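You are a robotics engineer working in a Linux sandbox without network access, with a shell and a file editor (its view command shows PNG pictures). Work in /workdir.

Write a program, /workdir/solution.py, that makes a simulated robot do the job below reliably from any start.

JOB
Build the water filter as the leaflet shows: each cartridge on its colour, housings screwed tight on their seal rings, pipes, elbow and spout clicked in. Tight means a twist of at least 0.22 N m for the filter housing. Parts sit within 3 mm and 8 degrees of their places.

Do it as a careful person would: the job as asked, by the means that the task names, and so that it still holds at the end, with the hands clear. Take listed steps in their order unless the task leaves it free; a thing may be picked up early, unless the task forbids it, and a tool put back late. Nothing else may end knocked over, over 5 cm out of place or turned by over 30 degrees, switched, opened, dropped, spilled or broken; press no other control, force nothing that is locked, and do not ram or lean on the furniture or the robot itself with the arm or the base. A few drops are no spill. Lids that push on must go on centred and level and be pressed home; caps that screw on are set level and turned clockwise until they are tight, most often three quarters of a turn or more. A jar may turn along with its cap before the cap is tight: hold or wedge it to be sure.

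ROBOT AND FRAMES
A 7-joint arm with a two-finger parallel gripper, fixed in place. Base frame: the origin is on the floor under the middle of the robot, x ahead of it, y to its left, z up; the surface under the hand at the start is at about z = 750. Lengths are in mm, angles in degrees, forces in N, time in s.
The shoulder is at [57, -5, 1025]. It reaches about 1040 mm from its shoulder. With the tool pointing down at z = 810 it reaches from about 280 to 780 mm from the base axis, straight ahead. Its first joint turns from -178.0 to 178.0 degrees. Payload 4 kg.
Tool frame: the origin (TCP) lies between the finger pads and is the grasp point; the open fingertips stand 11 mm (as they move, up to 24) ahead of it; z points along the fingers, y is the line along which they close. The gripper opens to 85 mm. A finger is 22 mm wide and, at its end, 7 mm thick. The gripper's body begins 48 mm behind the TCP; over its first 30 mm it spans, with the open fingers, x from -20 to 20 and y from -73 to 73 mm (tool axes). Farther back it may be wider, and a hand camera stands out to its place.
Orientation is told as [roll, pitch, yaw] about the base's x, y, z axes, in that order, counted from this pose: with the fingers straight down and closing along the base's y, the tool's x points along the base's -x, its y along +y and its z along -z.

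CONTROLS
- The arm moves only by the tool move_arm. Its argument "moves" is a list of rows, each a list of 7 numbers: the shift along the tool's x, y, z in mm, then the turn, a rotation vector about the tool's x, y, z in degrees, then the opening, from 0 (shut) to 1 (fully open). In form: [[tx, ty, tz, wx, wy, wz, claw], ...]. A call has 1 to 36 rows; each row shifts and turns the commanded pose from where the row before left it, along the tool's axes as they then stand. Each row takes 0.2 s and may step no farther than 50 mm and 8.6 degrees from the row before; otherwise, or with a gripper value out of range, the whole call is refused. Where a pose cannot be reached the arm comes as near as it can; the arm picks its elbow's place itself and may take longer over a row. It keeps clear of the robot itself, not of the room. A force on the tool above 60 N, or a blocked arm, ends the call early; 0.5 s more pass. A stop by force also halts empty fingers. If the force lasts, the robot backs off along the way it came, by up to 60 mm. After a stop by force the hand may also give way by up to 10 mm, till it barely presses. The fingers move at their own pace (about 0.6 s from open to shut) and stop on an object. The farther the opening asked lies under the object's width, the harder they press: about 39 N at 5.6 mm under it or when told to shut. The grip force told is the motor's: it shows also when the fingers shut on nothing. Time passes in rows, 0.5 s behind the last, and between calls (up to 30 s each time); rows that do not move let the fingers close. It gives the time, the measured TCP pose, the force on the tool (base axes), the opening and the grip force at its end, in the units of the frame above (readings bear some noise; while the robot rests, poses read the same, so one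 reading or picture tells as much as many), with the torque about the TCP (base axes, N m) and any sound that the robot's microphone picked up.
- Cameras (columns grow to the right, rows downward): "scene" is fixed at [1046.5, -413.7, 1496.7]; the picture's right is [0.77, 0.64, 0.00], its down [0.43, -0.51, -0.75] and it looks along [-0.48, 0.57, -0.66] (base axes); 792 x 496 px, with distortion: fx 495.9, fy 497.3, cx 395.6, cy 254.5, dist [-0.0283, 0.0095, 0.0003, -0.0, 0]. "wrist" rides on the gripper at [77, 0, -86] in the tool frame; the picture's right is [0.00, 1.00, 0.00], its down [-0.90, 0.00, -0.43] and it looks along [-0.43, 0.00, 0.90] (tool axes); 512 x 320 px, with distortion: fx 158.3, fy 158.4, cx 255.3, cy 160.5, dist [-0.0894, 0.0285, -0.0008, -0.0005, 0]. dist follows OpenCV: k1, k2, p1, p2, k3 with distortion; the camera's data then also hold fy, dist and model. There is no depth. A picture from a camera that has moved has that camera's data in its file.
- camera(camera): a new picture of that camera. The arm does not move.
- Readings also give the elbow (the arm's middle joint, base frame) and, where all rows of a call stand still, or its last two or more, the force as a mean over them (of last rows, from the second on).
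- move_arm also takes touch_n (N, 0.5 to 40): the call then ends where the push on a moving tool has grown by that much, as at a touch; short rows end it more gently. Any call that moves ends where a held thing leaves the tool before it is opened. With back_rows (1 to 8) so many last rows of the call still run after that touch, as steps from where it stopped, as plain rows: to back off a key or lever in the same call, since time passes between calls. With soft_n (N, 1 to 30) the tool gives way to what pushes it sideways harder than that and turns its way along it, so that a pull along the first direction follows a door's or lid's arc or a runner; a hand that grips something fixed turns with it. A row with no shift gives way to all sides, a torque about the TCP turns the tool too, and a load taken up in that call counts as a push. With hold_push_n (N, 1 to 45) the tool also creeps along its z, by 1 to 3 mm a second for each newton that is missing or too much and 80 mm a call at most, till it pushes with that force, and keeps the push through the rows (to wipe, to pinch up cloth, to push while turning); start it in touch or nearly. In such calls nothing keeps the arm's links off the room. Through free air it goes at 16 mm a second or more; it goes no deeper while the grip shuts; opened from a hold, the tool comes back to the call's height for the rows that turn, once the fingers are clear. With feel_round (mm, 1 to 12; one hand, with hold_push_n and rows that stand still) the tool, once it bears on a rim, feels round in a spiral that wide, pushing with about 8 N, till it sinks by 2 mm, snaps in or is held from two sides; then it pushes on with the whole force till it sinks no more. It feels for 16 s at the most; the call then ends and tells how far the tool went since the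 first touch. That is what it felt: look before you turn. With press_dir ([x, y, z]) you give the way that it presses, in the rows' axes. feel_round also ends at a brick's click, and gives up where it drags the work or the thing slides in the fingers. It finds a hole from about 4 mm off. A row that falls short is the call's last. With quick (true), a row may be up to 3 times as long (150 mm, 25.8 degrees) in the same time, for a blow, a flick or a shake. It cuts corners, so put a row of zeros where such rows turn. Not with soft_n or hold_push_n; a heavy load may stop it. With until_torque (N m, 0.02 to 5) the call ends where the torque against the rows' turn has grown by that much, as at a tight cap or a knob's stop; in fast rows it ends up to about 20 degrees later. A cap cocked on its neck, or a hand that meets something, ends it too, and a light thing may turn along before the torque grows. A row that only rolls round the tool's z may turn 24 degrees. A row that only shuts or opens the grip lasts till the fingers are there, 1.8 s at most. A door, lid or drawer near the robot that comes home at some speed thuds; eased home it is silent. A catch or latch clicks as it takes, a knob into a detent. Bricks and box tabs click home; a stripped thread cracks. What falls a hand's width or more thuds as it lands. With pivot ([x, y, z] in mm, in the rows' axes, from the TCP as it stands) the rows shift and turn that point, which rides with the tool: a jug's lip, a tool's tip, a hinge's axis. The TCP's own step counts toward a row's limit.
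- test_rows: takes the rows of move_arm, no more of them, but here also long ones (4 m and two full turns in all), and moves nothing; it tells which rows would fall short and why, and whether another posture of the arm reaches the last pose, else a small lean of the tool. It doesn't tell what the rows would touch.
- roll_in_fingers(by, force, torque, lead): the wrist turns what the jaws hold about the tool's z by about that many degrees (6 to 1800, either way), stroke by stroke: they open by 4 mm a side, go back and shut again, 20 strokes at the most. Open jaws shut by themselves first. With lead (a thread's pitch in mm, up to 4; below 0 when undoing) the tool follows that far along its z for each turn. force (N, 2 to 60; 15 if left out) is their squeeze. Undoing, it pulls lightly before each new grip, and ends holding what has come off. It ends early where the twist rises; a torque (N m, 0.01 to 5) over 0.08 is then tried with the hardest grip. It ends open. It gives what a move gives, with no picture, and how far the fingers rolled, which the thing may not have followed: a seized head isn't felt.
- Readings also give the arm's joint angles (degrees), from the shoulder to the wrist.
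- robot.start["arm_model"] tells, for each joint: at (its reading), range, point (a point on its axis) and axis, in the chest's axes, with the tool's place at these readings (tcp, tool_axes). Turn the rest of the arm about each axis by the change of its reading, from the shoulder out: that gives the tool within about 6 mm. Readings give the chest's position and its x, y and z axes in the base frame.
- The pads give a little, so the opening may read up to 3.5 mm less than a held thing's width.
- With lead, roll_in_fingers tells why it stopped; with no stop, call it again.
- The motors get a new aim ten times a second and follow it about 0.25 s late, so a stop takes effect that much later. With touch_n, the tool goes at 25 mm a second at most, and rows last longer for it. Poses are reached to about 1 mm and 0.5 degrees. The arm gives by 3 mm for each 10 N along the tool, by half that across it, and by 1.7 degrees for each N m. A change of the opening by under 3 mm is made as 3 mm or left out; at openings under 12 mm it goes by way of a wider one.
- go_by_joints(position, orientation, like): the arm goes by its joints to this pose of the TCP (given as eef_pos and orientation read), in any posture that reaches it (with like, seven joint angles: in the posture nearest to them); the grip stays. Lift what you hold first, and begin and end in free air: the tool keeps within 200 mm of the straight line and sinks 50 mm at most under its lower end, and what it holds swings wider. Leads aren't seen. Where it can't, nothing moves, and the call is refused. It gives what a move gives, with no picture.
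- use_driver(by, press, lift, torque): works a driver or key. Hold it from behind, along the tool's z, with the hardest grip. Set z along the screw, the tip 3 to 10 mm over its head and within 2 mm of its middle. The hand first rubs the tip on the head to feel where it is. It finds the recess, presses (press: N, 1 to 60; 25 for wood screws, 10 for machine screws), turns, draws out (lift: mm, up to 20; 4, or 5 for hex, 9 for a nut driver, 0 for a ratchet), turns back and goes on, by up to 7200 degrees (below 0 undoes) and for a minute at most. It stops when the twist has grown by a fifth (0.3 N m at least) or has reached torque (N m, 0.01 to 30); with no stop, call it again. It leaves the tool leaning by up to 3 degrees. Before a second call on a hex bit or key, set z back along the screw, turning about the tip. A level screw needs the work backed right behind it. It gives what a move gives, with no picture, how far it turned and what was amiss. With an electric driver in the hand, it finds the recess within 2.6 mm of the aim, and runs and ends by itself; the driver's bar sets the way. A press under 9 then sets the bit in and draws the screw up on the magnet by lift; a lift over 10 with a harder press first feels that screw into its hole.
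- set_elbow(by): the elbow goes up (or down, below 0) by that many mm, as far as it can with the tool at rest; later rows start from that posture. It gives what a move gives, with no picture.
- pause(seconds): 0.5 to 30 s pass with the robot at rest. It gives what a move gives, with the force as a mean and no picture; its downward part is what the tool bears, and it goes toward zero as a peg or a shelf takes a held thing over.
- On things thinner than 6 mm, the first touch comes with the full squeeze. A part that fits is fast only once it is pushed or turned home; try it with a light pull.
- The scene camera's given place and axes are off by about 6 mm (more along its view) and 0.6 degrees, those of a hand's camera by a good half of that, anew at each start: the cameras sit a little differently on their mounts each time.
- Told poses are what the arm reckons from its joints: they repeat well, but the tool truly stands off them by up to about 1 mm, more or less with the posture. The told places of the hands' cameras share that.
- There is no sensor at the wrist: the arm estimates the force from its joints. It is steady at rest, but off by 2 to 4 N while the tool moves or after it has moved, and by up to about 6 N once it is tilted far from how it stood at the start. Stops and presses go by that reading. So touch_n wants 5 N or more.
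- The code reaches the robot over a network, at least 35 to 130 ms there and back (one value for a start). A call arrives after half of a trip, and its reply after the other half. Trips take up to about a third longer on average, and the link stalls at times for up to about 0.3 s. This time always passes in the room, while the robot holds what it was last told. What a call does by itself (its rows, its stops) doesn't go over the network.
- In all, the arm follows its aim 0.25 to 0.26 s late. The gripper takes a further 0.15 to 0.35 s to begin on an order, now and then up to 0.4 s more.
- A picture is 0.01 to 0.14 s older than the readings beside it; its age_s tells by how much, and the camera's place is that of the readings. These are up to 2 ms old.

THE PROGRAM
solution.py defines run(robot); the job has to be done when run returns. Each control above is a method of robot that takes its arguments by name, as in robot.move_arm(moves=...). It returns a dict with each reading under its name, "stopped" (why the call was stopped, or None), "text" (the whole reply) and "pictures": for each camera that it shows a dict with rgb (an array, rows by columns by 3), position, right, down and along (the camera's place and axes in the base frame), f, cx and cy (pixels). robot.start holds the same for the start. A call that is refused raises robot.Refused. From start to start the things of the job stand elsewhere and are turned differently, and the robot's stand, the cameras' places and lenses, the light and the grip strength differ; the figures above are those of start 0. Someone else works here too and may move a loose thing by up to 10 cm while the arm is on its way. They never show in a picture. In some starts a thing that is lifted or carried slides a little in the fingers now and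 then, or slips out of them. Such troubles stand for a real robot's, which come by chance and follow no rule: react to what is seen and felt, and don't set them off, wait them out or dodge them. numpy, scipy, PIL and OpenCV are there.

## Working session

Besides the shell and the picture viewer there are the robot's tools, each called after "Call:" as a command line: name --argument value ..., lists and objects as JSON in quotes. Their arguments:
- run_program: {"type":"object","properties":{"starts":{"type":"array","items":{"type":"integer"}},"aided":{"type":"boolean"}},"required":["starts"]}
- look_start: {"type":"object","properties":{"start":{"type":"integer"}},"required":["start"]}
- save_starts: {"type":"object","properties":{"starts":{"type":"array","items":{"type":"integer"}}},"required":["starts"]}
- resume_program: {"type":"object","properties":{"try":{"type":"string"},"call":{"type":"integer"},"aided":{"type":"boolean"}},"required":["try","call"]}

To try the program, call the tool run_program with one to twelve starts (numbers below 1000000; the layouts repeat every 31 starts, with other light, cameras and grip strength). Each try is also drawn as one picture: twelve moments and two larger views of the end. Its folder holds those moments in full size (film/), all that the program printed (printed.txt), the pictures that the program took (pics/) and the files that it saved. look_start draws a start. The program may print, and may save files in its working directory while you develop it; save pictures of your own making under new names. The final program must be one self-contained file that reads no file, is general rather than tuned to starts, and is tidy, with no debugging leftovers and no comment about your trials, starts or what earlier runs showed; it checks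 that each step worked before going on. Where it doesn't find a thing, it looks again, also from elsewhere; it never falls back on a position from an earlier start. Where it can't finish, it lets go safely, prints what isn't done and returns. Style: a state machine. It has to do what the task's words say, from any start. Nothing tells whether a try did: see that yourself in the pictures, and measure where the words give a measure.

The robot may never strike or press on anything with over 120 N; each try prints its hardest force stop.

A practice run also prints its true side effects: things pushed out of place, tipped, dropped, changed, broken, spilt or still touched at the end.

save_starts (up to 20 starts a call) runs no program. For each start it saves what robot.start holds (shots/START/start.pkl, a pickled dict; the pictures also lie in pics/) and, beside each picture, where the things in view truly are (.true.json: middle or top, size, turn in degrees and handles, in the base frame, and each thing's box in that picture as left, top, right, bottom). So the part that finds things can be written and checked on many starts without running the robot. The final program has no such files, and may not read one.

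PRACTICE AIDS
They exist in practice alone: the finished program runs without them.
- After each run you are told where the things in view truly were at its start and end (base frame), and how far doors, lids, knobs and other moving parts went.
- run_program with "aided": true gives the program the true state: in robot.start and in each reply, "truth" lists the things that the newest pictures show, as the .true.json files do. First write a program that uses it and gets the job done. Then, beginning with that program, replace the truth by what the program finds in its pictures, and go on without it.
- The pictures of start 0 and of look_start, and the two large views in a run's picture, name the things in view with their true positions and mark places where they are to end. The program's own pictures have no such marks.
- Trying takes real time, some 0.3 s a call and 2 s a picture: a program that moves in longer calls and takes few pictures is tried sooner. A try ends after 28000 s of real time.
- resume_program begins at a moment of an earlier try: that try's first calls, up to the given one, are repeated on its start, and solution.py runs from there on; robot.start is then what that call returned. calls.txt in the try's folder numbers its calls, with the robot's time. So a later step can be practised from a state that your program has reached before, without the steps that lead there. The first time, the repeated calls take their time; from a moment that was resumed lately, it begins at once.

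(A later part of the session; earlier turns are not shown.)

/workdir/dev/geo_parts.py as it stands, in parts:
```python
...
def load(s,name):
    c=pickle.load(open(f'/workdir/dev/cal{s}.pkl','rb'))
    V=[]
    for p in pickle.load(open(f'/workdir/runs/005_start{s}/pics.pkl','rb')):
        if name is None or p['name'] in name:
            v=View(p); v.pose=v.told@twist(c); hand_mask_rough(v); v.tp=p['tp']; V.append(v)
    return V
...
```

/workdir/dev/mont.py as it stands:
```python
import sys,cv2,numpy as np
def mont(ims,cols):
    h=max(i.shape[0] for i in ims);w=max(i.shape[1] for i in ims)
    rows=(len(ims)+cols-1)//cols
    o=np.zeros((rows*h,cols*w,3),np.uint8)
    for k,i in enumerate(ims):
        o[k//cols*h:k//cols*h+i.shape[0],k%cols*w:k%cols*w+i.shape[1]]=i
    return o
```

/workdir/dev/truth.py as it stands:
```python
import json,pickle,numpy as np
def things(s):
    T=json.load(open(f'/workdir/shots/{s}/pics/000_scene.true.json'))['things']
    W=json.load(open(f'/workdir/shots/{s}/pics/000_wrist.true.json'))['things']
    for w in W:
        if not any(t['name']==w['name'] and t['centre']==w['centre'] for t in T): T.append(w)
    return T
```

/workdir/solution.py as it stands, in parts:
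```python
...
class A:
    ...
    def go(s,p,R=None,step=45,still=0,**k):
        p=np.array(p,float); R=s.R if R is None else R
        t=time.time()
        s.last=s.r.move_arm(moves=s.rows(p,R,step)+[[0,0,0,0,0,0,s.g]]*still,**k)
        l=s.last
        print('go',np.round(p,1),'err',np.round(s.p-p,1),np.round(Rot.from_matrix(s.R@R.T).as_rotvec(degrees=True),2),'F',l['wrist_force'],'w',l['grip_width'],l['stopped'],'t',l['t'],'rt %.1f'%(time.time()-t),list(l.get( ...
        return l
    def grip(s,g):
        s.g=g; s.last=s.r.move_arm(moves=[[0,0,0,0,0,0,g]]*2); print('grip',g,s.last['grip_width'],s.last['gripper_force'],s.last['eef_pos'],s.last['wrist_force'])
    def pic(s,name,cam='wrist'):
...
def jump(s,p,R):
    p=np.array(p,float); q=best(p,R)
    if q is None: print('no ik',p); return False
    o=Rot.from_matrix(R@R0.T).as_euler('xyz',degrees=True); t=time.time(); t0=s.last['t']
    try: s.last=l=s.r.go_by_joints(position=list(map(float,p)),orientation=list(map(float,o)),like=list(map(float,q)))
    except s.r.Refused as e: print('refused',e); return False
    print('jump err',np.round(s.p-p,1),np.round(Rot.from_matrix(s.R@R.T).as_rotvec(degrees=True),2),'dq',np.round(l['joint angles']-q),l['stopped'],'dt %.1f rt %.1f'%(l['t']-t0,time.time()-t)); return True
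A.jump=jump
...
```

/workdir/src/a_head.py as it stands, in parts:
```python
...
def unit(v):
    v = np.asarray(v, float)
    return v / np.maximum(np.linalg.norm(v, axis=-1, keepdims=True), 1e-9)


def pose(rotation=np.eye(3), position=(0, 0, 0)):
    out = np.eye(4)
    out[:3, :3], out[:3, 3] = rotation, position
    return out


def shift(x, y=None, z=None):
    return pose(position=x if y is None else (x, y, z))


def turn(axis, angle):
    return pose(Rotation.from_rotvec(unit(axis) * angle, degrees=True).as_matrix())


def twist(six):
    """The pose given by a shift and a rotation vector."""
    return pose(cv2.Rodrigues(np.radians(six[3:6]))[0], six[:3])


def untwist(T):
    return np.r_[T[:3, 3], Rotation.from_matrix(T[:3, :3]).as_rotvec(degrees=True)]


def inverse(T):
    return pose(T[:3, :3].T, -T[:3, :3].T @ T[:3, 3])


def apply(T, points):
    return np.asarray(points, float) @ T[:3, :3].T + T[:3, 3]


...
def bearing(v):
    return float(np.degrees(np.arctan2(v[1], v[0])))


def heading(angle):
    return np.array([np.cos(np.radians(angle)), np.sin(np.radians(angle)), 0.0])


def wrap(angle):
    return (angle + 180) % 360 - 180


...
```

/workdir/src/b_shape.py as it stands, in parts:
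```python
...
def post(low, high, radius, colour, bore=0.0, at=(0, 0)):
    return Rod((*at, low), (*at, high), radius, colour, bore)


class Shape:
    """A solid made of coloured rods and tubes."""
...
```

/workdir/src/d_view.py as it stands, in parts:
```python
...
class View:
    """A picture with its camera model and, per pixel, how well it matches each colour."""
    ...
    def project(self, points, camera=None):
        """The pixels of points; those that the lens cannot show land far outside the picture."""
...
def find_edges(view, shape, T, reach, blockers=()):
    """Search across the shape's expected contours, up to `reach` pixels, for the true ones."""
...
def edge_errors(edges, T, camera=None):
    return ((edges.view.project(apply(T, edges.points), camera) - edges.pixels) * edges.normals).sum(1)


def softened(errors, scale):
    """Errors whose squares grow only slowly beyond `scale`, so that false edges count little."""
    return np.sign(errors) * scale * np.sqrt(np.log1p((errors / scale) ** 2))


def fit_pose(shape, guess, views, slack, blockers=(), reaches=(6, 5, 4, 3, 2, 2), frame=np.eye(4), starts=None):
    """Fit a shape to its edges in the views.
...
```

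View /workdir/dev/z.png

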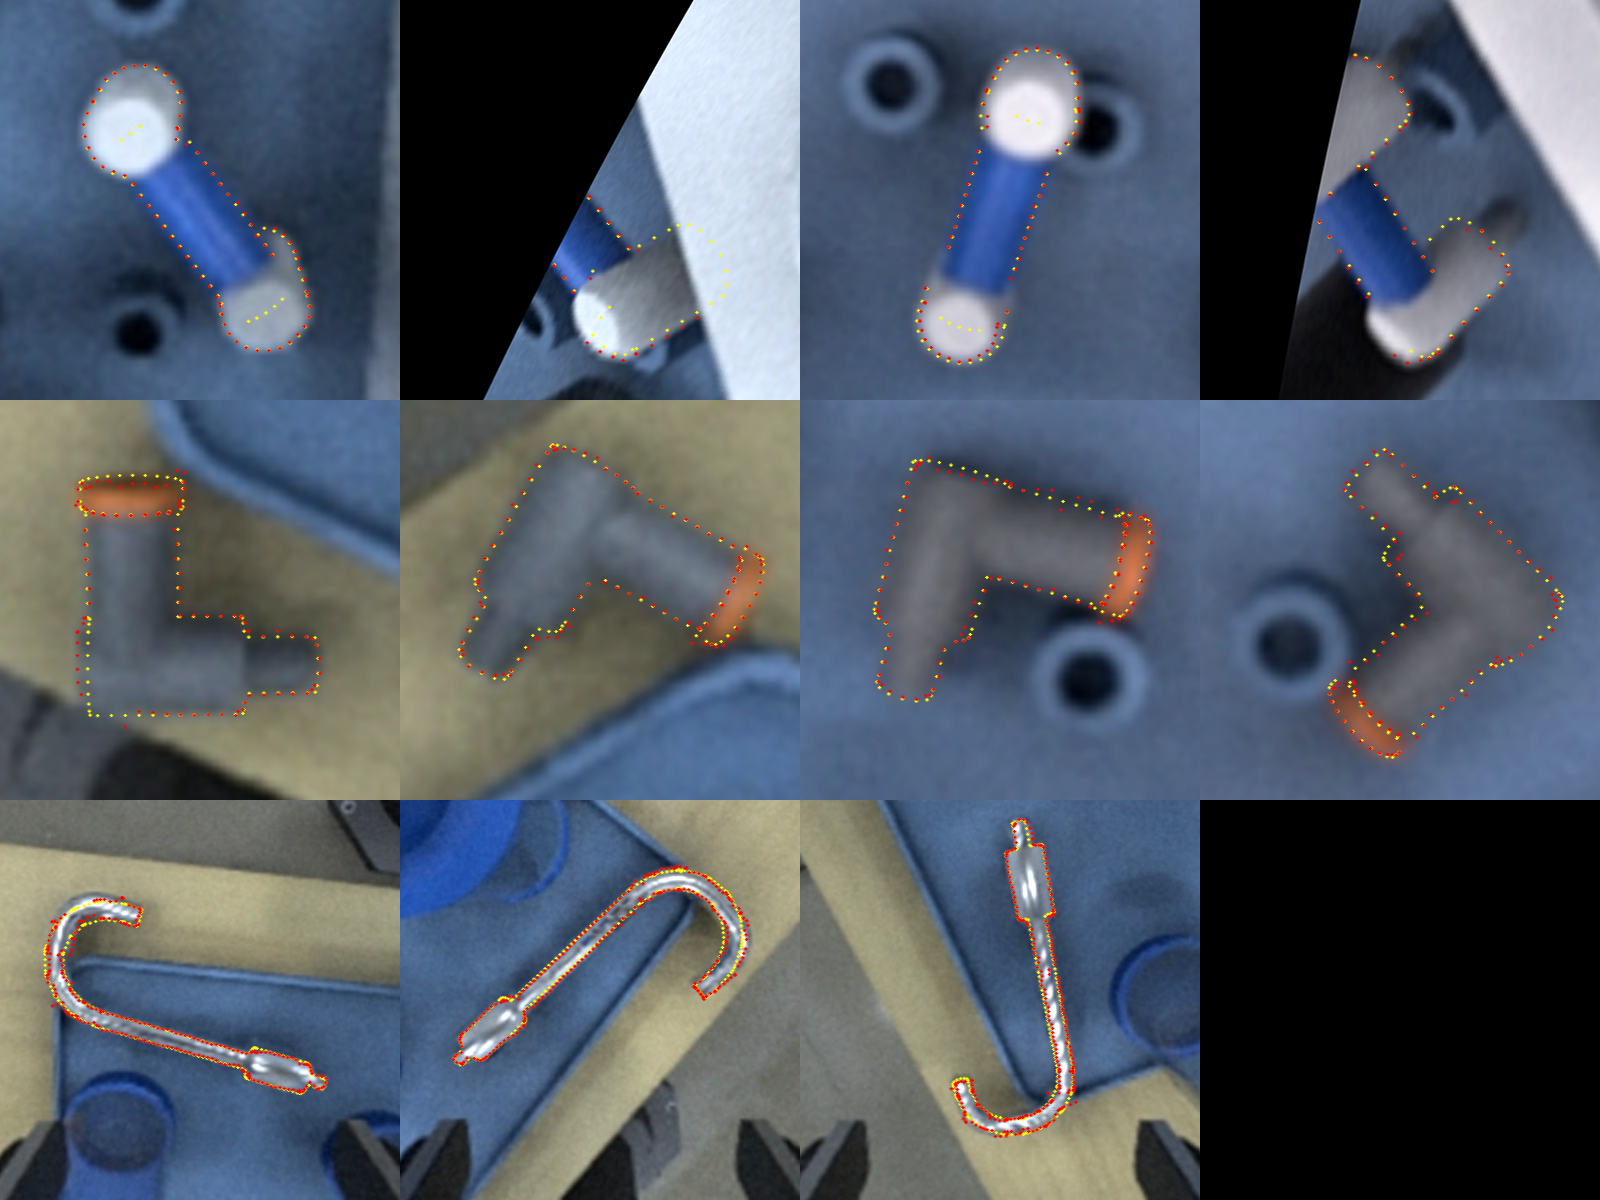

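```bash
cd /workdir
cat > src/e_hand.py <<'E'
# ---------------------------------------------------------------------------------------------- the hand

FULL_WIDTH = 85.0


def fingertip(width):
    """How far the fingertips stand ahead of the TCP: the fingers swing forward as they close."""
    return 11 + 0.95 * (np.sqrt(57.15 ** 2 - (width / 2 - 4.9) ** 2) - 43.04)


def finger_boxes(width):
    """Boxes (lowest corner, highest corner) round both fingers in the tool frame; the pads come first."""
    half, tip = width / 2, fingertip(width)
    boxes = []
    for x, inner, outer, back, front in (
            (11, half, half + 7.5, tip - 20, tip),
            (11, half, half + 12, tip - 38, tip - 20),
            (14, half + 2, half + 22, tip - 46, tip - 34),
            (20, half + 2, half + 32, tip - 60, tip - 42),
            (20, min(half + 2, 0.5 * half + 6), max(half + 32, 58 + 0.3 * half), -95, tip - 60)):
        boxes += [((-x, inner, back), (x, outer, front)), ((-x, -outer, back), (x, -inner, front))]
    return np.array(boxes)


BODY_BOXES = np.array([
    ((-30, -36, -85), (30, 36, -62)),        # palm
    ((-40, -42, -150), (40, 42, -80)),       # gripper housing
    ((-47, -47, -330), (47, 47, -140)),      # wrist
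    ((30, -24, -135), (104, 24, -74)),       # hand camera on its bracket
    ((30, -50, -205), (92, 50, -145)),       # sensor head on the wrist
    ((-72, -28, -150), (-30, 28, -85)),      # block opposite the camera
], float)


def box_corners(boxes):
    picks = np.array([[i, j, k] for i in (0, 1) for j in (0, 1) for k in (0, 1)])
    return boxes[:, picks, np.arange(3)]


def box_distance(boxes, points):
    """The distance from each box to the nearest of the points; negative if one is inside."""
    if not len(points):
        return np.full(len(boxes), np.inf)
    gap = np.maximum(boxes[:, None, 0] - points, points - boxes[:, None, 1])
    return (np.linalg.norm(np.maximum(gap, 0), axis=2) + np.minimum(gap.max(2), 0)).min(1)


def mask_hand(view, tool, width):
    """Mark the pixels that the hand covers."""
    view.free[:] = 1
    for corners in box_corners(np.vstack([finger_boxes(width), BODY_BOXES[:1]])):
        points = np.vstack([(corners[:, None] * (1 - k) + corners * k).reshape(-1, 3) for k in (0, 0.25, 0.5)])
        outline = cv2.convexHull(np.int32(view.project(apply(tool, points)) * 8))
        cv2.fillConvexPoly(view.free, outline, 0, shift=3)
    view.free = cv2.erode(view.free, np.ones((3, 3), np.uint8))


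E
cat > dev/t.py <<'E'
exec(open('/workdir/dev/lib.py').read())
R0=np.diag([-1.,1,-1]); ims=[]
P=pickle.load(open('/workdir/runs/004_start0/pics.pkl','rb'))
for p in (P[2],P[8],P[9]):
    v=View(p); mask_hand(v,pose(p['tR'],p['tp']),p['w'])
    im=cv2.resize(cv2.convertScaleAbs(v.rgb[:,:,::-1],alpha=2.2),None,fx=2,fy=2,interpolation=cv2.INTER_CUBIC)
    m=cv2.resize(v.free,None,fx=2,fy=2,interpolation=0); im[m!=cv2.erode(m,None)]=(0,255,255); ims.append(im[300:,200:800])
top=np.hstack(ims); ims=[]
for s in (19,18,12,4):
    st=pickle.load(open(f'/workdir/shots/{s}/start.pkl','rb')); v=View(st['pictures']['scene'])
    T=pose(Rotation.from_euler('xyz',st['orientation'],degrees=True).as_matrix()@R0,st['eef_pos'])
    c=v.project(apply(T,[0,0,-100])); D=np.linalg.norm(v.pose[:3,3]-T[:3,3]); k=D/v.focus[0]*1.7
    M=np.array([[k,0,225-k*c[0]],[0,k,280-k*c[1]]])
    im=cv2.convertScaleAbs(cv2.warpAffine(v.rgb[:,:,::-1],M,(450,560),flags=cv2.INTER_CUBIC),alpha=2.5)
    for cs in box_corners(np.vstack([finger_boxes(85),BODY_BOXES])):
        u=v.project(apply(T,cs))@M[:,:2].T+M[:,2]; cv2.polylines(im,[cv2.convexHull(np.int32(u))],True,(0,255,255),1)
    ims.append(im)
cv2.imwrite('/workdir/dev/z.png',np.vstack([top,np.hstack(ims)]))
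E
python3 dev/t.py
```

```text
(no output)
```

View /workdir/dev/z.png

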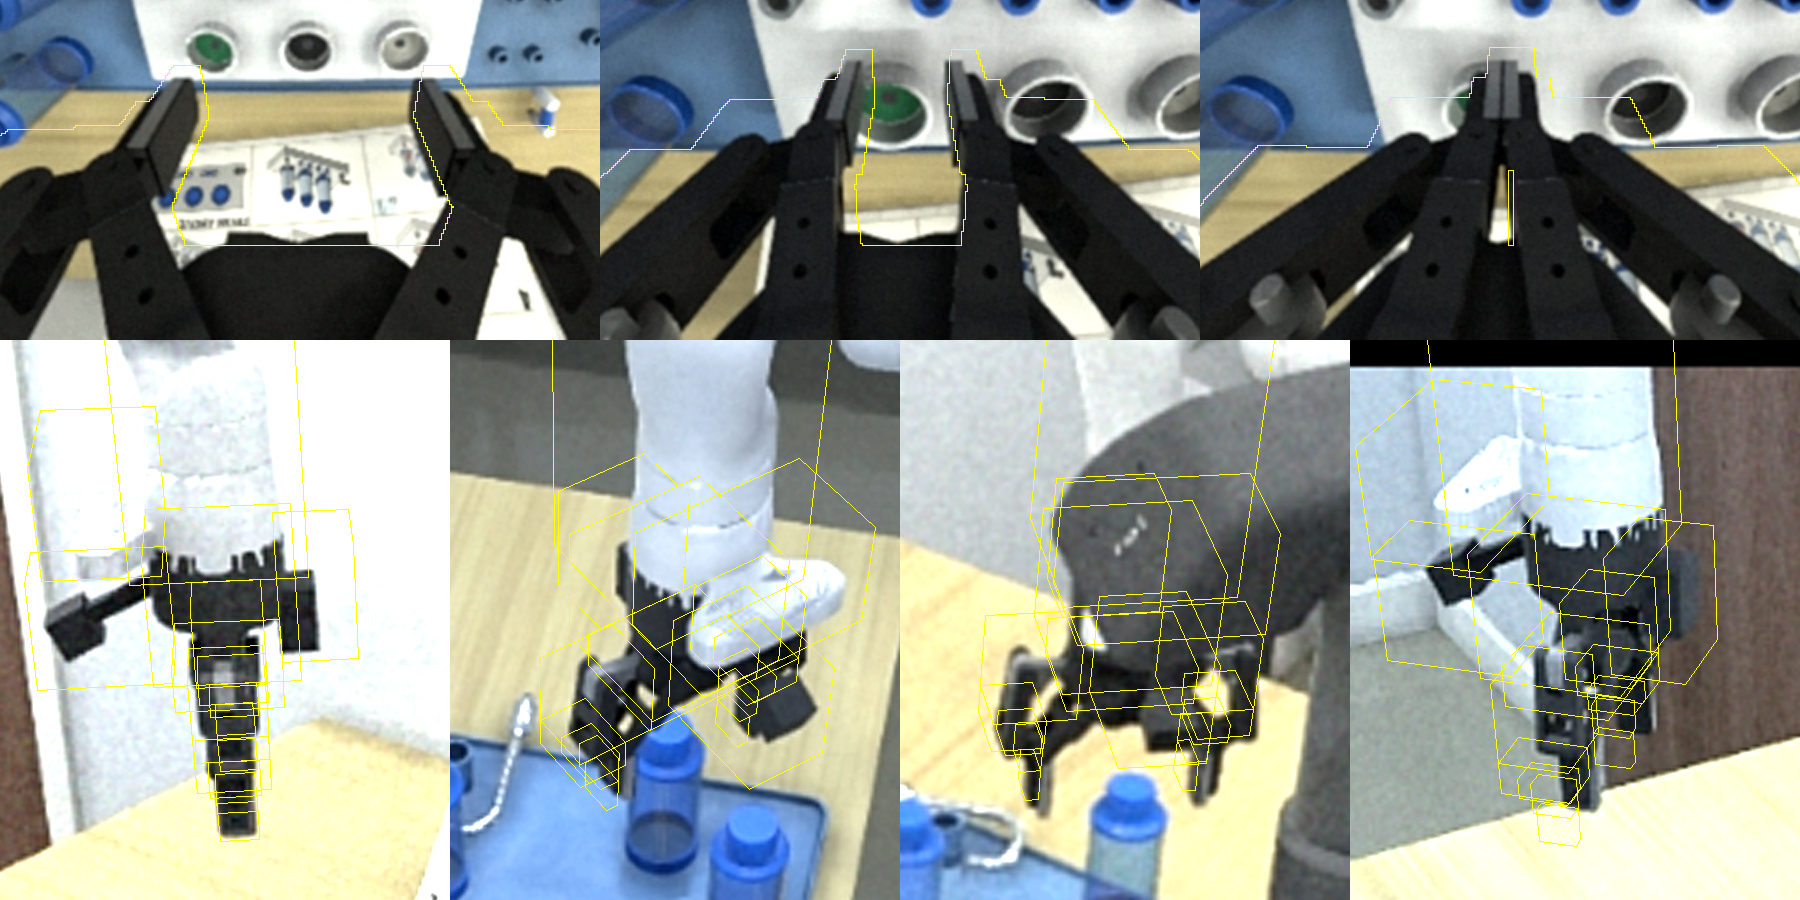

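```bash
cd /workdir; python3 - <<'E'
import re
s=open('src/e_hand.py').read()
a=s.index('BODY_BOXES'); b=s.index('def box_corners')
s=s[:a]+'''BODY_BOXES = np.array([
    ((-22, -38, -100), (22, 38, -60)),       # palm
    ((-40, -42, -150), (40, 42, -96)),       # gripper housing
    ((-47, -47, -340), (47, 47, -140)),      # wrist
    ((60, -22, -122), (100, 22, -78)),       # hand camera
    ((30, -15, -140), (80, 15, -102)),       # its bracket
    ((30, -48, -200), (90, 48, -143)),       # sensor head on the wrist
    ((-60, -26, -140), (-30, 26, -88)),      # block opposite the camera
], float)


'''+s[b:]
open('src/e_hand.py','w').write(s)
E
cat > src/c_parts.py <<'E'
# ---------------------------------------------------------------------------------------------- the kit

# The base's frame lies under its middle, with x from IN to OUT and the sockets on the -y side.
DECK, SOCKET_TOP, NECK_TOP = 35.5, 48.5, 51.2
BASE_HALF = np.array([152.0, 62.0])
PIPE_SEATS, INLET, OUTLET = ((-42.5, -42), (42.5, -42)), (-132, -42), (132, -42)
NECKS = ((-85, 22), (0, 22), (85, 22))
STEM, STEM_RADIUS = 12.0, 4.3

BASE = Shape([post(DECK, SOCKET_TOP, 8.7, BLUE, 4.6, (x + dx, y)) for x, y in PIPE_SEATS for dx in (-20, 20)]
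             + [post(DECK, SOCKET_TOP, 8.8, GREY, 4.8, at) for at in (INLET, OUTLET)]
             + [post(DECK, NECK_TOP, 23.5, WHITE, 20.1, at) for at in NECKS])

# Each part's frame lies at its lowest point, with z up as it is mounted.
PIPE = Shape([rod for x in (-20, 20) for rod in (post(0, STEM, STEM_RADIUS, WHITE, at=(x, 0)),
                                                post(STEM, 36, 8, WHITE, at=(x, 0)))]
             + [Rod((-13, 0, 29), (13, 0, 29), 6.25, BLUE)])
ELBOW = Shape([post(0, STEM, STEM_RADIUS, GREY), post(STEM, 36, 7.8, GREY),
               Rod((0, 0, 29), (-25.5, 0, 29), 7, GREY), Rod((-25.5, 0, 29), (-29, 0, 29), 7.9, RED)])
HOOK = [(0, 25 * np.cos(a) - 25, 113 + 25 * np.sin(a)) for a in np.linspace(0, np.pi, 9)] + [(0, -50, 105)]
SPOUT = Shape([post(0, STEM, STEM_RADIUS, CHROME), post(STEM, 38, 9, CHROME), post(38, 113, 5, CHROME)]
              + [Rod(start, end, 5, CHROME) for start, end in zip(HOOK, HOOK[1:])])
RING = Shape([post(0, 5, 29, RED, 24.5)])
SEDIMENT, CARBON, MINERAL = (Shape([post(0, 100, 19.3, colour, 5)]) for colour in (WHITE, BLACK, GREEN))
HOUSING = Shape([post(0, 10, 28, BLUE, 24), post(10, 96, 26.5, CLEAR, 24), post(96, 107, 28, BLUE),
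                 post(107, 127, 17, BLUE)])


E
cat > src/f_arm.py <<'E'
# ---------------------------------------------------------------------------------------------- the arm

POINTING_DOWN = np.diag([-1.0, 1.0, -1.0])
ROWS_PER_CALL = 36
SWIVELS = np.array([0, 15, -15, 30, -30, 45, -45, 60, -60])


class Trouble(Exception):
    """A step did not go as planned; the state machine decides what to do next."""


def spin(axis, angles):
    """Rotation matrices about one coordinate axis."""
    angles = np.radians(np.atleast_1d(angles))
    i, j = (axis + 1) % 3, (axis + 2) % 3
    out = np.zeros((len(angles), 3, 3))
    out[:, axis, axis] = 1
    out[:, i, i] = out[:, j, j] = np.cos(angles)
    out[:, j, i], out[:, i, j] = np.sin(angles), -np.sin(angles)
    return out


class Kinematics:
    """The arm as a ball-jointed shoulder, an elbow and a ball-jointed wrist; good to about 2 degrees."""

    def __init__(self, start):
        model = start['arm_model']
        points = np.array(model['point'])
        self.shoulder = np.array(start['chest position']) + [*points[0, :2], points[1, 2]]
        self.upper, self.fore, self.hand = np.linalg.norm(np.diff([*points[1::2], model['tcp']], axis=0), axis=1)
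        self.low, self.high = np.array(model['range']).T
        self.span = self.upper + self.fore - 8

    def stretch(self, T):
        """How far the wrist is from the shoulder."""
        return np.linalg.norm(T[..., :3, 3] - self.hand * T[..., :3, 2] - self.shoulder, axis=-1)

    def postures(self, T):
        """Joint angles for a pose, one row for each swivel of the elbow; and which rows are within range."""
        distance = self.stretch(T)
        if not 250 < distance < self.span:
            return np.zeros((len(SWIVELS), 7)), np.zeros(len(SWIVELS), bool)
        wrist = T[:3, 3] - self.hand * T[:3, 2] - self.shoulder
        line = wrist / distance
        up = unit(Z - line * line[2])
        along = (self.upper ** 2 - self.fore ** 2 + distance ** 2) / (2 * distance)
        swivel = np.radians(SWIVELS)[:, None]
        elbow = along * line + np.sqrt(self.upper ** 2 - along ** 2) * (np.cos(swivel) * up + np.sin(swivel) * np.cross(line, up))
        frame, joints = np.tile(np.eye(3), (len(SWIVELS), 1, 1)), []
        for link, sense in ((elbow / self.upper, 1), ((wrist - elbow) / self.fore, -1), (T[:3, 2] + 0 * elbow, -1)):
            local = np.einsum('nji,nj->ni', frame, link)
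            swing, bend = np.degrees(np.arctan2(local[:, 1], local[:, 0])), np.degrees(np.arccos(np.clip(local[:, 2], -1, 1)))
            joints += [sense * swing, bend]
            frame = frame @ spin(2, swing) @ spin(1, bend)
        local = T[:3, 0] @ frame
        joints = np.c_[np.transpose(joints), wrap(180 - np.degrees(np.arctan2(local[:, 1], local[:, 0])))]
        margin = np.array([10, 4, 25, 4, 25, 4, 10])
        return joints, ((joints > self.low + margin) & (joints < self.high - margin)).all(1) & (joints[:, 5] > 15)

    def solve(self, *poses):
        """Joint angles for poses that follow each other without the wrist turning over; None if there are none."""
        solved = [self.postures(T) for T in poses]
        joints, good = np.array([s[0] for s in solved]), np.array([s[1] for s in solved]).all(0)
        good &= (np.abs(np.diff(joints, axis=0)) < 120).all((0, 2))
        return joints[:, good.argmax()] if good.any() else None

    def forward(self, joints):
        """The tool's poses for rows of joint angles."""
        q = np.atleast_2d(joints).T
        upper = spin(2, q[0]) @ spin(1, q[1])
        fore = upper @ spin(2, -q[2]) @ spin(1, q[3])
        out = np.tile(np.eye(4), (q.shape[1], 1, 1))
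        out[:, :3, :3] = fore @ spin(2, -q[4]) @ spin(1, q[5]) @ spin(2, 180 - q[6])
        out[:, :3, 3] = self.shoulder + self.upper * upper[..., 2] + self.fore * fore[..., 2] + self.hand * out[:, :3, 2]
        return out


def straight(start, end, step=45.0, angle=8.0):
    """Evenly spaced poses after `start` up to `end`."""
    change = untwist(inverse(start) @ end)
    count = int(max(1, np.ceil(np.linalg.norm(change[:3]) / step), np.ceil(np.linalg.norm(change[3:]) / angle)))
    return [start @ twist(change * k / count) for k in range(1, count + 1)]


class Arm:
    """Moves the tool through poses and keeps the latest readings."""

    def __init__(self, robot):
        self.robot = robot
        self.kinematics = Kinematics(robot.start)
        self.sounds = ''
        self.read(robot.start)
        self.aim, self.opening = self.tool, FULL_WIDTH

    def read(self, reply):
        self.reply = reply
        rotation = Rotation.from_euler('xyz', reply['orientation'], degrees=True).as_matrix()
        self.tool = pose(rotation @ POINTING_DOWN, reply['eef_pos'])
        self.joints = np.array(reply['joint angles'], float)
        self.force = np.array(reply.get('mean force', reply['wrist_force']), float)
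        self.torque = np.array(reply['wrist_torque'], float)
        self.width, self.squeeze = reply['grip_width'], reply['gripper_force']
        self.stopped = reply['stopped']
        self.sounds += ' '.join(str(value) for name, value in reply.items() if 'sound' in name or 'heard' in name)

    def follow(self, poses, rest=0, **options):
        """Pass through the poses; tells whether the arm came to the last one without being stopped."""
        poses = list(poses) or [self.aim]
        poses += poses[-1:] * rest
        for first in range(0, len(poses), ROWS_PER_CALL):
            chunk = poses[first:first + ROWS_PER_CALL]
            rows = [[*untwist(inverse(a) @ b).tolist(), self.opening / FULL_WIDTH] for a, b in zip([self.aim, *chunk], chunk)]
            self.read(self.robot.move_arm(moves=rows, **options))
            self.aim = chunk[-1]
            miss = untwist(inverse(self.aim) @ self.tool)
            if self.stopped or np.linalg.norm(miss[:3]) > 15 or np.linalg.norm(miss[3:]) > 5:
                self.aim = self.tool
                return False
        return True

    def move(self, target, step=45.0, rest=0, **options):
        return self.follow(straight(self.aim, target, step), rest, **options)

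    def set_opening(self, width):
        self.opening = float(np.clip(width, 0, FULL_WIDTH))
        self.follow([])

    def pause(self, seconds=0.5):
        self.read(self.robot.pause(seconds=seconds))

    def go_by_joints(self, target, joints):
        angles = Rotation.from_matrix(target[:3, :3] @ POINTING_DOWN).as_euler('xyz', degrees=True)
        try:
            self.read(self.robot.go_by_joints(position=target[:3, 3].tolist(), orientation=angles.tolist(), like=joints.tolist()))
        except self.robot.Refused:
            return False
        self.aim = self.tool
        return not self.stopped


class Eye:
    """The hand camera, with the correction of its mount."""

    def __init__(self, arm):
        self.arm = arm
        self.white = None
        self.told_mount = inverse(arm.tool) @ View(arm.robot.start['pictures']['wrist']).told
        self.correction = np.eye(4)

    @property
    def mount(self):
        return self.told_mount @ self.correction

    def look(self):
        view = View(self.arm.robot.camera(camera='wrist')['pictures']['wrist'], self.white)
        view.width = self.arm.width
        self.place(view)
        return view

    def place(self, view):
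        view.pose, view.tool = view.told @ self.correction, view.told @ inverse(self.told_mount)
        mask_hand(view, view.tool, view.width)

    def calibrate(self, views, base):
        """Find the mount's correction and the base's pose together, from views of the base from several sides."""
        slack = np.r_[20, 20, 0.7, 0.15, 0.15, 5, 3, 3, 3, 0.4, 0.4, 0.4, np.tile([0.3] * 3 + [0.04] * 3, len(views))]
        state = np.zeros(len(slack))

        def cameras(state):
            return [view.told @ twist(state[6:12]) @ twist(own) for view, own in zip(views, state[12:].reshape(-1, 6))]

        for reach in (7, 5, 4, 3, 2, 2):
            for view, camera in zip(views, cameras(state)):
                view.pose = camera
            found = [find_edges(view, BASE, base @ twist(state), reach) for view in views]

            def errors(state):
                return np.concatenate([softened(edge_errors(edges, base @ twist(state), camera), reach / 4) * np.sqrt(edges.weights) * 2
                                       for edges, camera in zip(found, cameras(state))] + [state / slack])

            state = least_squares(errors, state, max_nfev=3).x
        self.correction = twist(state[6:12])
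        for view in views:
            self.place(view)
        return base @ twist(state)


E
cat > dev/x2.py <<'E'
import pickle,time,builtins
np.set_printoptions(precision=2,suppress=True,linewidth=200)
LOG=open('log.txt','w')
def log(*a): builtins.print(*a,file=LOG,flush=True)
PICS=[]
def tp(t,z=None):
    c=np.array(t['centre'],float)
    if z is not None: c[2]=z
    return shift(c)@turn(Z,t['yaw'])
def down(p,yaw,tilt=0): return shift(p)@turn(Z,yaw+180)@pose(POINTING_DOWN)@turn(Y,tilt)
class Ex:
    def __init__(s,robot):
        s.r=robot; s.a=Arm(robot)
        cam=robot.camera
        if 'wrist' not in robot.start.get('pictures',{}): robot.start=dict(robot.start,pictures=cam(camera='wrist')['pictures'])
        s.e=Eye(s.a); s.T=robot.start.get('truth')
    def get(s,n): return [t for t in s.T if t['name']==n]
    def jump(s,T):
        q=s.a.kinematics.solve(T); assert q is not None,('noik',T)
        assert s.a.go_by_joints(T,q[0]); s.st('jump',T)
    def st(s,n,T=None):
        a=s.a; T=a.aim if T is None else T
        log(n,'t',a.reply['t'],'p',a.tool[:3,3],'err',a.tool[:3,3]-T[:3,3],'%.2f'%np.linalg.norm(untwist(inverse(T)@a.tool)[3:]),'F',a.force,'M',a.torque,'w',a.width,a.squeeze,a.stopped or '',{k:v for k,v in a.reply.items() if k not in KN} or '')
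    def mv(s,T,n='mv',**k): ok=s.a.move(T,**k); s.st(n,T); return ok
    def up(s,d,n='up',**k): return s.mv(shift(0,0,d)@s.a.aim,n,**k)
    def op(s,w): s.a.set_opening(w); s.st('open %g'%w)
    def look(s,name):
        v=s.e.look(); d={k:getattr(v,k) for k in('told','pose','tool','width','rgb','focus','centre','lens')}; d['name']=name; PICS.append(d); pickle.dump(PICS,open('views.pkl','wb')); return v
    def scene(s,name):
        r=s.r.camera(camera='scene'); cv2.imwrite(name+'.png',r['pictures']['scene']['rgb'][:,:,::-1]); s.T=r.get('truth')
    def calib(s):
        B=tp(s.get('filter base')[0],755); by=s.get('filter base')[0]['yaw']; V=[]
        for x,y,h,yaw,tilt in [(0,-70,170,90,0),(30,-10,170,210,0),(0,-40,170,90,35),(-40,0,170,-20,0),(-40,-20,170,-20,-20)]:
            s.jump(down(apply(B,[x,y,h]),by+yaw,tilt)); V.append(s.look('cal'))
        s.B=s.e.calibrate(V,B); log('cal',untwist(s.e.correction),untwist(inverse(B)@s.B)); s.by=bearing(s.B[:3,0])
    def find(s,name,sh,k,rests,h=120):
        t=s.get(name)[k]; c=np.array(t['centre'],float); az=bearing(c); V=[]
        s.jump(down(c-heading(az)*60+[0,0,max(h,925-c[2])],az)); V.append(s.look(name))
        s.mv(down(c+heading(az+90)*50-heading(az)*20+[0,0,max(h,925-c[2])],az),rest=1); V.append(s.look(name))
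        f=max([fit_pose(sh,tp(t)@r@shift(-sh.middle),V,[5,5,2,8,8,8]) for r in rests],key=lambda f:f.support)
        log('found',name,apply(f.pose,sh.middle),t['centre'],f.pose[:3,2],f.support,f.spread); return f.pose
    def inhand(s,sh,G,name):
        v=s.look(name); f=fit_pose(sh,v.tool@G,[v],[2,.7,2,3,5,3],frame=v.tool); H=inverse(v.tool)@f.pose
        log('inhand',untwist(H@inverse(G)),f.support,f.spread); PICS[-1]['H']=H; return H
    def settle(s,T):
        s.mv(T,rest=1)
        for _ in range(2): s.mv(T@inverse(s.a.tool)@s.a.aim,'corr',rest=1); log('   left',untwist(inverse(T)@s.a.tool))
KN={'stopped','text','t','eef_pos','orientation','wrist_force','mean force','wrist_torque','grip_width','gripper_force','joint angles','elbow',"joints allow a turn about the tool's z of",'chest position','chest axes','truth','pictures','arm_model'}
E
cat > dev/e1.py <<'E'
def run(robot):
    s=Ex(robot); a=s.a; s.calib(); B=s.B
    # pipe, lengthwise
    P=s.find('link pipe',PIPE,0,[np.eye(4)])
    c=apply(P,[0,0,0]); yaw=bearing(P[:3,1]); yaw=yaw if abs(wrap(yaw-bearing(c)))<90 else yaw+180
    G=down(apply(P,[0,0,20+fingertip(56)]),yaw)
    s.op(70); s.jump(shift(0,0,130)@G); s.mv(shift(0,0,30)@G); s.mv(G,step=10,rest=1); s.op(0); H=inverse(a.tool)@P
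    s.up(60,rest=1); H=s.inhand(PIPE,H,'pipeheld'); s.up(70)
    F=B@shift(*PIPE_SEATS[0],SOCKET_TOP)
    F=min([F,F@turn(Z,180)],key=lambda F:abs(wrap(bearing((F@inverse(H))[:3,0])-bearing(F[:3,3]))))
    s.jump(shift(0,0,100)@F@inverse(H)); s.settle(shift(0,0,4)@F@inverse(H))
    H=s.inhand(PIPE,H,'pipeover'); s.settle(shift(0,0,2)@F@inverse(H))
    for k in range(16):
        s.up(-1.5,'ins',rest=2)
        if a.force[2]>32: break
    s.look('pipein'); s.scene('p1')
    a.aim=a.aim; s.up(6,'back',rest=2)
    for k in range(4): s.up(1.5,'pull',rest=2)
    s.mv(shift(0,0,-5)@a.aim); s.op(70); s.up(60,rest=1); s.look('pipedone'); s.up(70)
    # ring from outside
    P=s.find('seal ring',RING,1,[np.eye(4)])
    G=down(apply(P,[0,0,-2+fingertip(58)]),s.by+90)
    s.op(72); s.jump(shift(0,0,100)@G); s.mv(shift(0,0,20)@G); s.mv(G,step=10,rest=1); s.look('ring0')
    for w in (61,57,54): s.op(w); s.look('ring%d'%w)
    s.op(62); s.op(56.5); H=inverse(a.tool)@P
    s.up(60,rest=1); H=s.inhand(RING,H,'ringheld')
    F=down(apply(B,[*NECKS[1],NECK_TOP+3]),s.by+90); F=shift(apply(B,[*NECKS[1],NECK_TOP+3])-apply(F@H,[0,0,0]))@F
    s.mv(shift(0,0,20)@F); s.settle(F); s.look('ringover')
    for k in range(8):
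        s.up(-2,'ringdown',rest=2)
        if a.force[2]>10: break
    s.look('ringon'); s.op(70); s.up(40,rest=1); s.look('ringdone'); s.up(100); s.scene('r1')
    # cartridge
    P=s.find('carbon cartridge',CARBON,0,[np.eye(4)])
    G=down(apply(P,[0,0,75+fingertip(39)]),s.by+120)
    s.op(55); s.jump(shift(0,0,70)@G); s.mv(G,step=10,rest=1); s.op(0); H=inverse(a.tool)@P
    s.up(120,rest=1); H=s.inhand(CARBON,H,'cartheld')
    F=down(apply(B,[*NECKS[1],NECK_TOP+3]),s.by+90); F=shift(apply(B,[*NECKS[1],NECK_TOP+3])-apply(F@H,[0,0,0]))@F
    s.mv(shift(0,0,70)@F); s.settle(F); s.look('cartover')
    for k in range(14):
        s.up(-2,'cartdown',rest=2)
        if a.force[2]>26: break
    s.look('carton'); s.op(60); s.up(60,rest=1); s.look('cartdone'); s.scene('c1')
    # housing
    P=s.find('filter housing',HOUSING,1,[np.eye(4)],h=150)
    G=down(apply(P,[0,0,110+fingertip(34)]),s.by+90)
    s.op(55); s.jump(shift(0,0,70)@G); s.look('house0'); s.mv(G,step=10,rest=1); s.look('house1'); s.op(0); H=inverse(a.tool)@P
    s.up(150,rest=1); H=s.inhand(HOUSING,H,'househeld')
    F=down(apply(B,[*NECKS[1],NECK_TOP+3]),s.by+90+100); F=shift(apply(B,[*NECKS[1],NECK_TOP+3])-apply(F@H,[0,0,0]))@F
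    s.jump(shift(0,0,100)@F); s.settle(shift(0,0,90)@F); s.look('houseover'); s.mv(F,step=10,rest=1); s.look('housenear')
    for k in range(14):
        s.up(-1.5,'housedown',rest=2)
        if a.force[2]>8: break
    s.look('houseon')
    for k in range(12):
        s.mv(a.aim@turn(Z,20)@shift(0,0,.15),'screw',rest=2); log('    q7',a.joints[6])
    s.look('screwed'); s.scene('h1')
E
cat > dev/mk.sh <<'E'
#!/bin/bash
cd /workdir; cat src/[a-z]_*.py dev/x2.py "$@" > solution.py; python3 -m py_compile solution.py
E
chmod +x dev/mk.sh; dev/mk.sh dev/e1.py
```

```text
(no output)
```

Call:
run_program --starts '[29]' --aided true

```text
start 29: the program ran to its end; ended at 215 s after 172 calls; force stops 0; side effects: filter housing2 is still touched; picture: runs/007_start29/film.png
truly, at the start (base frame, mm): filter base middle [532.0, 264.0, 781.0], turned -45.0 degrees; seal ring middle [361.0, 226.0, 766.0], turned -45.0 degrees; sediment cartridge middle [327.0, 308.0, 805.0], turned 125.0 degrees; seal ring middle [428.0, 159.0, 766.0], turned -45.0 degrees; carbon cartridge middle [320.0, 397.0, 805.0], turned 132.0 degrees; seal ring middle [495.0, 92.0, 766.0], turned -45.0 degrees; mineral cartridge middle [208.0, 406.0, 805.0], turned 61.0 degrees; filter housing middle [687.0, 126.0, 818.0], turned -139.0 degrees; filter housing middle [584.0, 38.0, 818.0], turned 34.0 degrees; filter housing middle [675.0, -67.0, 818.0], turned 81.0 degrees; link pipe middle [407.0, 412.0, 773.0], turned 81.0 degrees; link pipe middle [392.0, 279.0, 773.0], turned 130.0 degrees; inlet elbow middle [120.0, 340.0, 758.0], turned -109.0 degrees; filter spout middle [600.0, -96.0, 766.0], turned -53.0 degrees; filter kit tray middle [490.0, 221.0, 770.0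], turned -45.0 degrees
truly, at the end (base frame, mm): filter base middle [534.0, 265.0, 781.0], turned -45.0 degrees; seal ring middle [361.0, 226.0, 766.0], turned -45.0 degrees; sediment cartridge middle [327.0, 308.0, 805.0], turned 125.0 degrees; seal ring middle [454.0, 188.0, 763.0], turned -42.0 degrees; carbon cartridge middle [549.0, 281.0, 841.0], turned 102.0 degrees; seal ring middle [495.0, 92.0, 766.0], turned -45.0 degrees; mineral cartridge middle [208.0, 406.0, 805.0], turned 61.0 degrees; filter housing middle [688.0, 126.0, 818.0], turned -139.0 degrees; filter housing middle [549.0, 280.0, 866.0], turned -109.0 degrees; filter housing middle [676.0, -67.0, 818.0], turned 81.0 degrees; link pipe middle [474.0, 265.0, 813.0], turned 135.0 degrees; link pipe middle [393.0, 279.0, 773.0], turned 130.0 degrees; inlet elbow middle [120.0, 340.0, 758.0], turned -109.0 degrees; filter spout middle [600.0, -96.0, 766.0], turned -53.0 degrees; filter kit tray middle [490.0, 221.0, 770.0], turned -45.0 degrees; filter leaflet middle [733.0, 426.0, 883.0], turned -46.0 degrees
```

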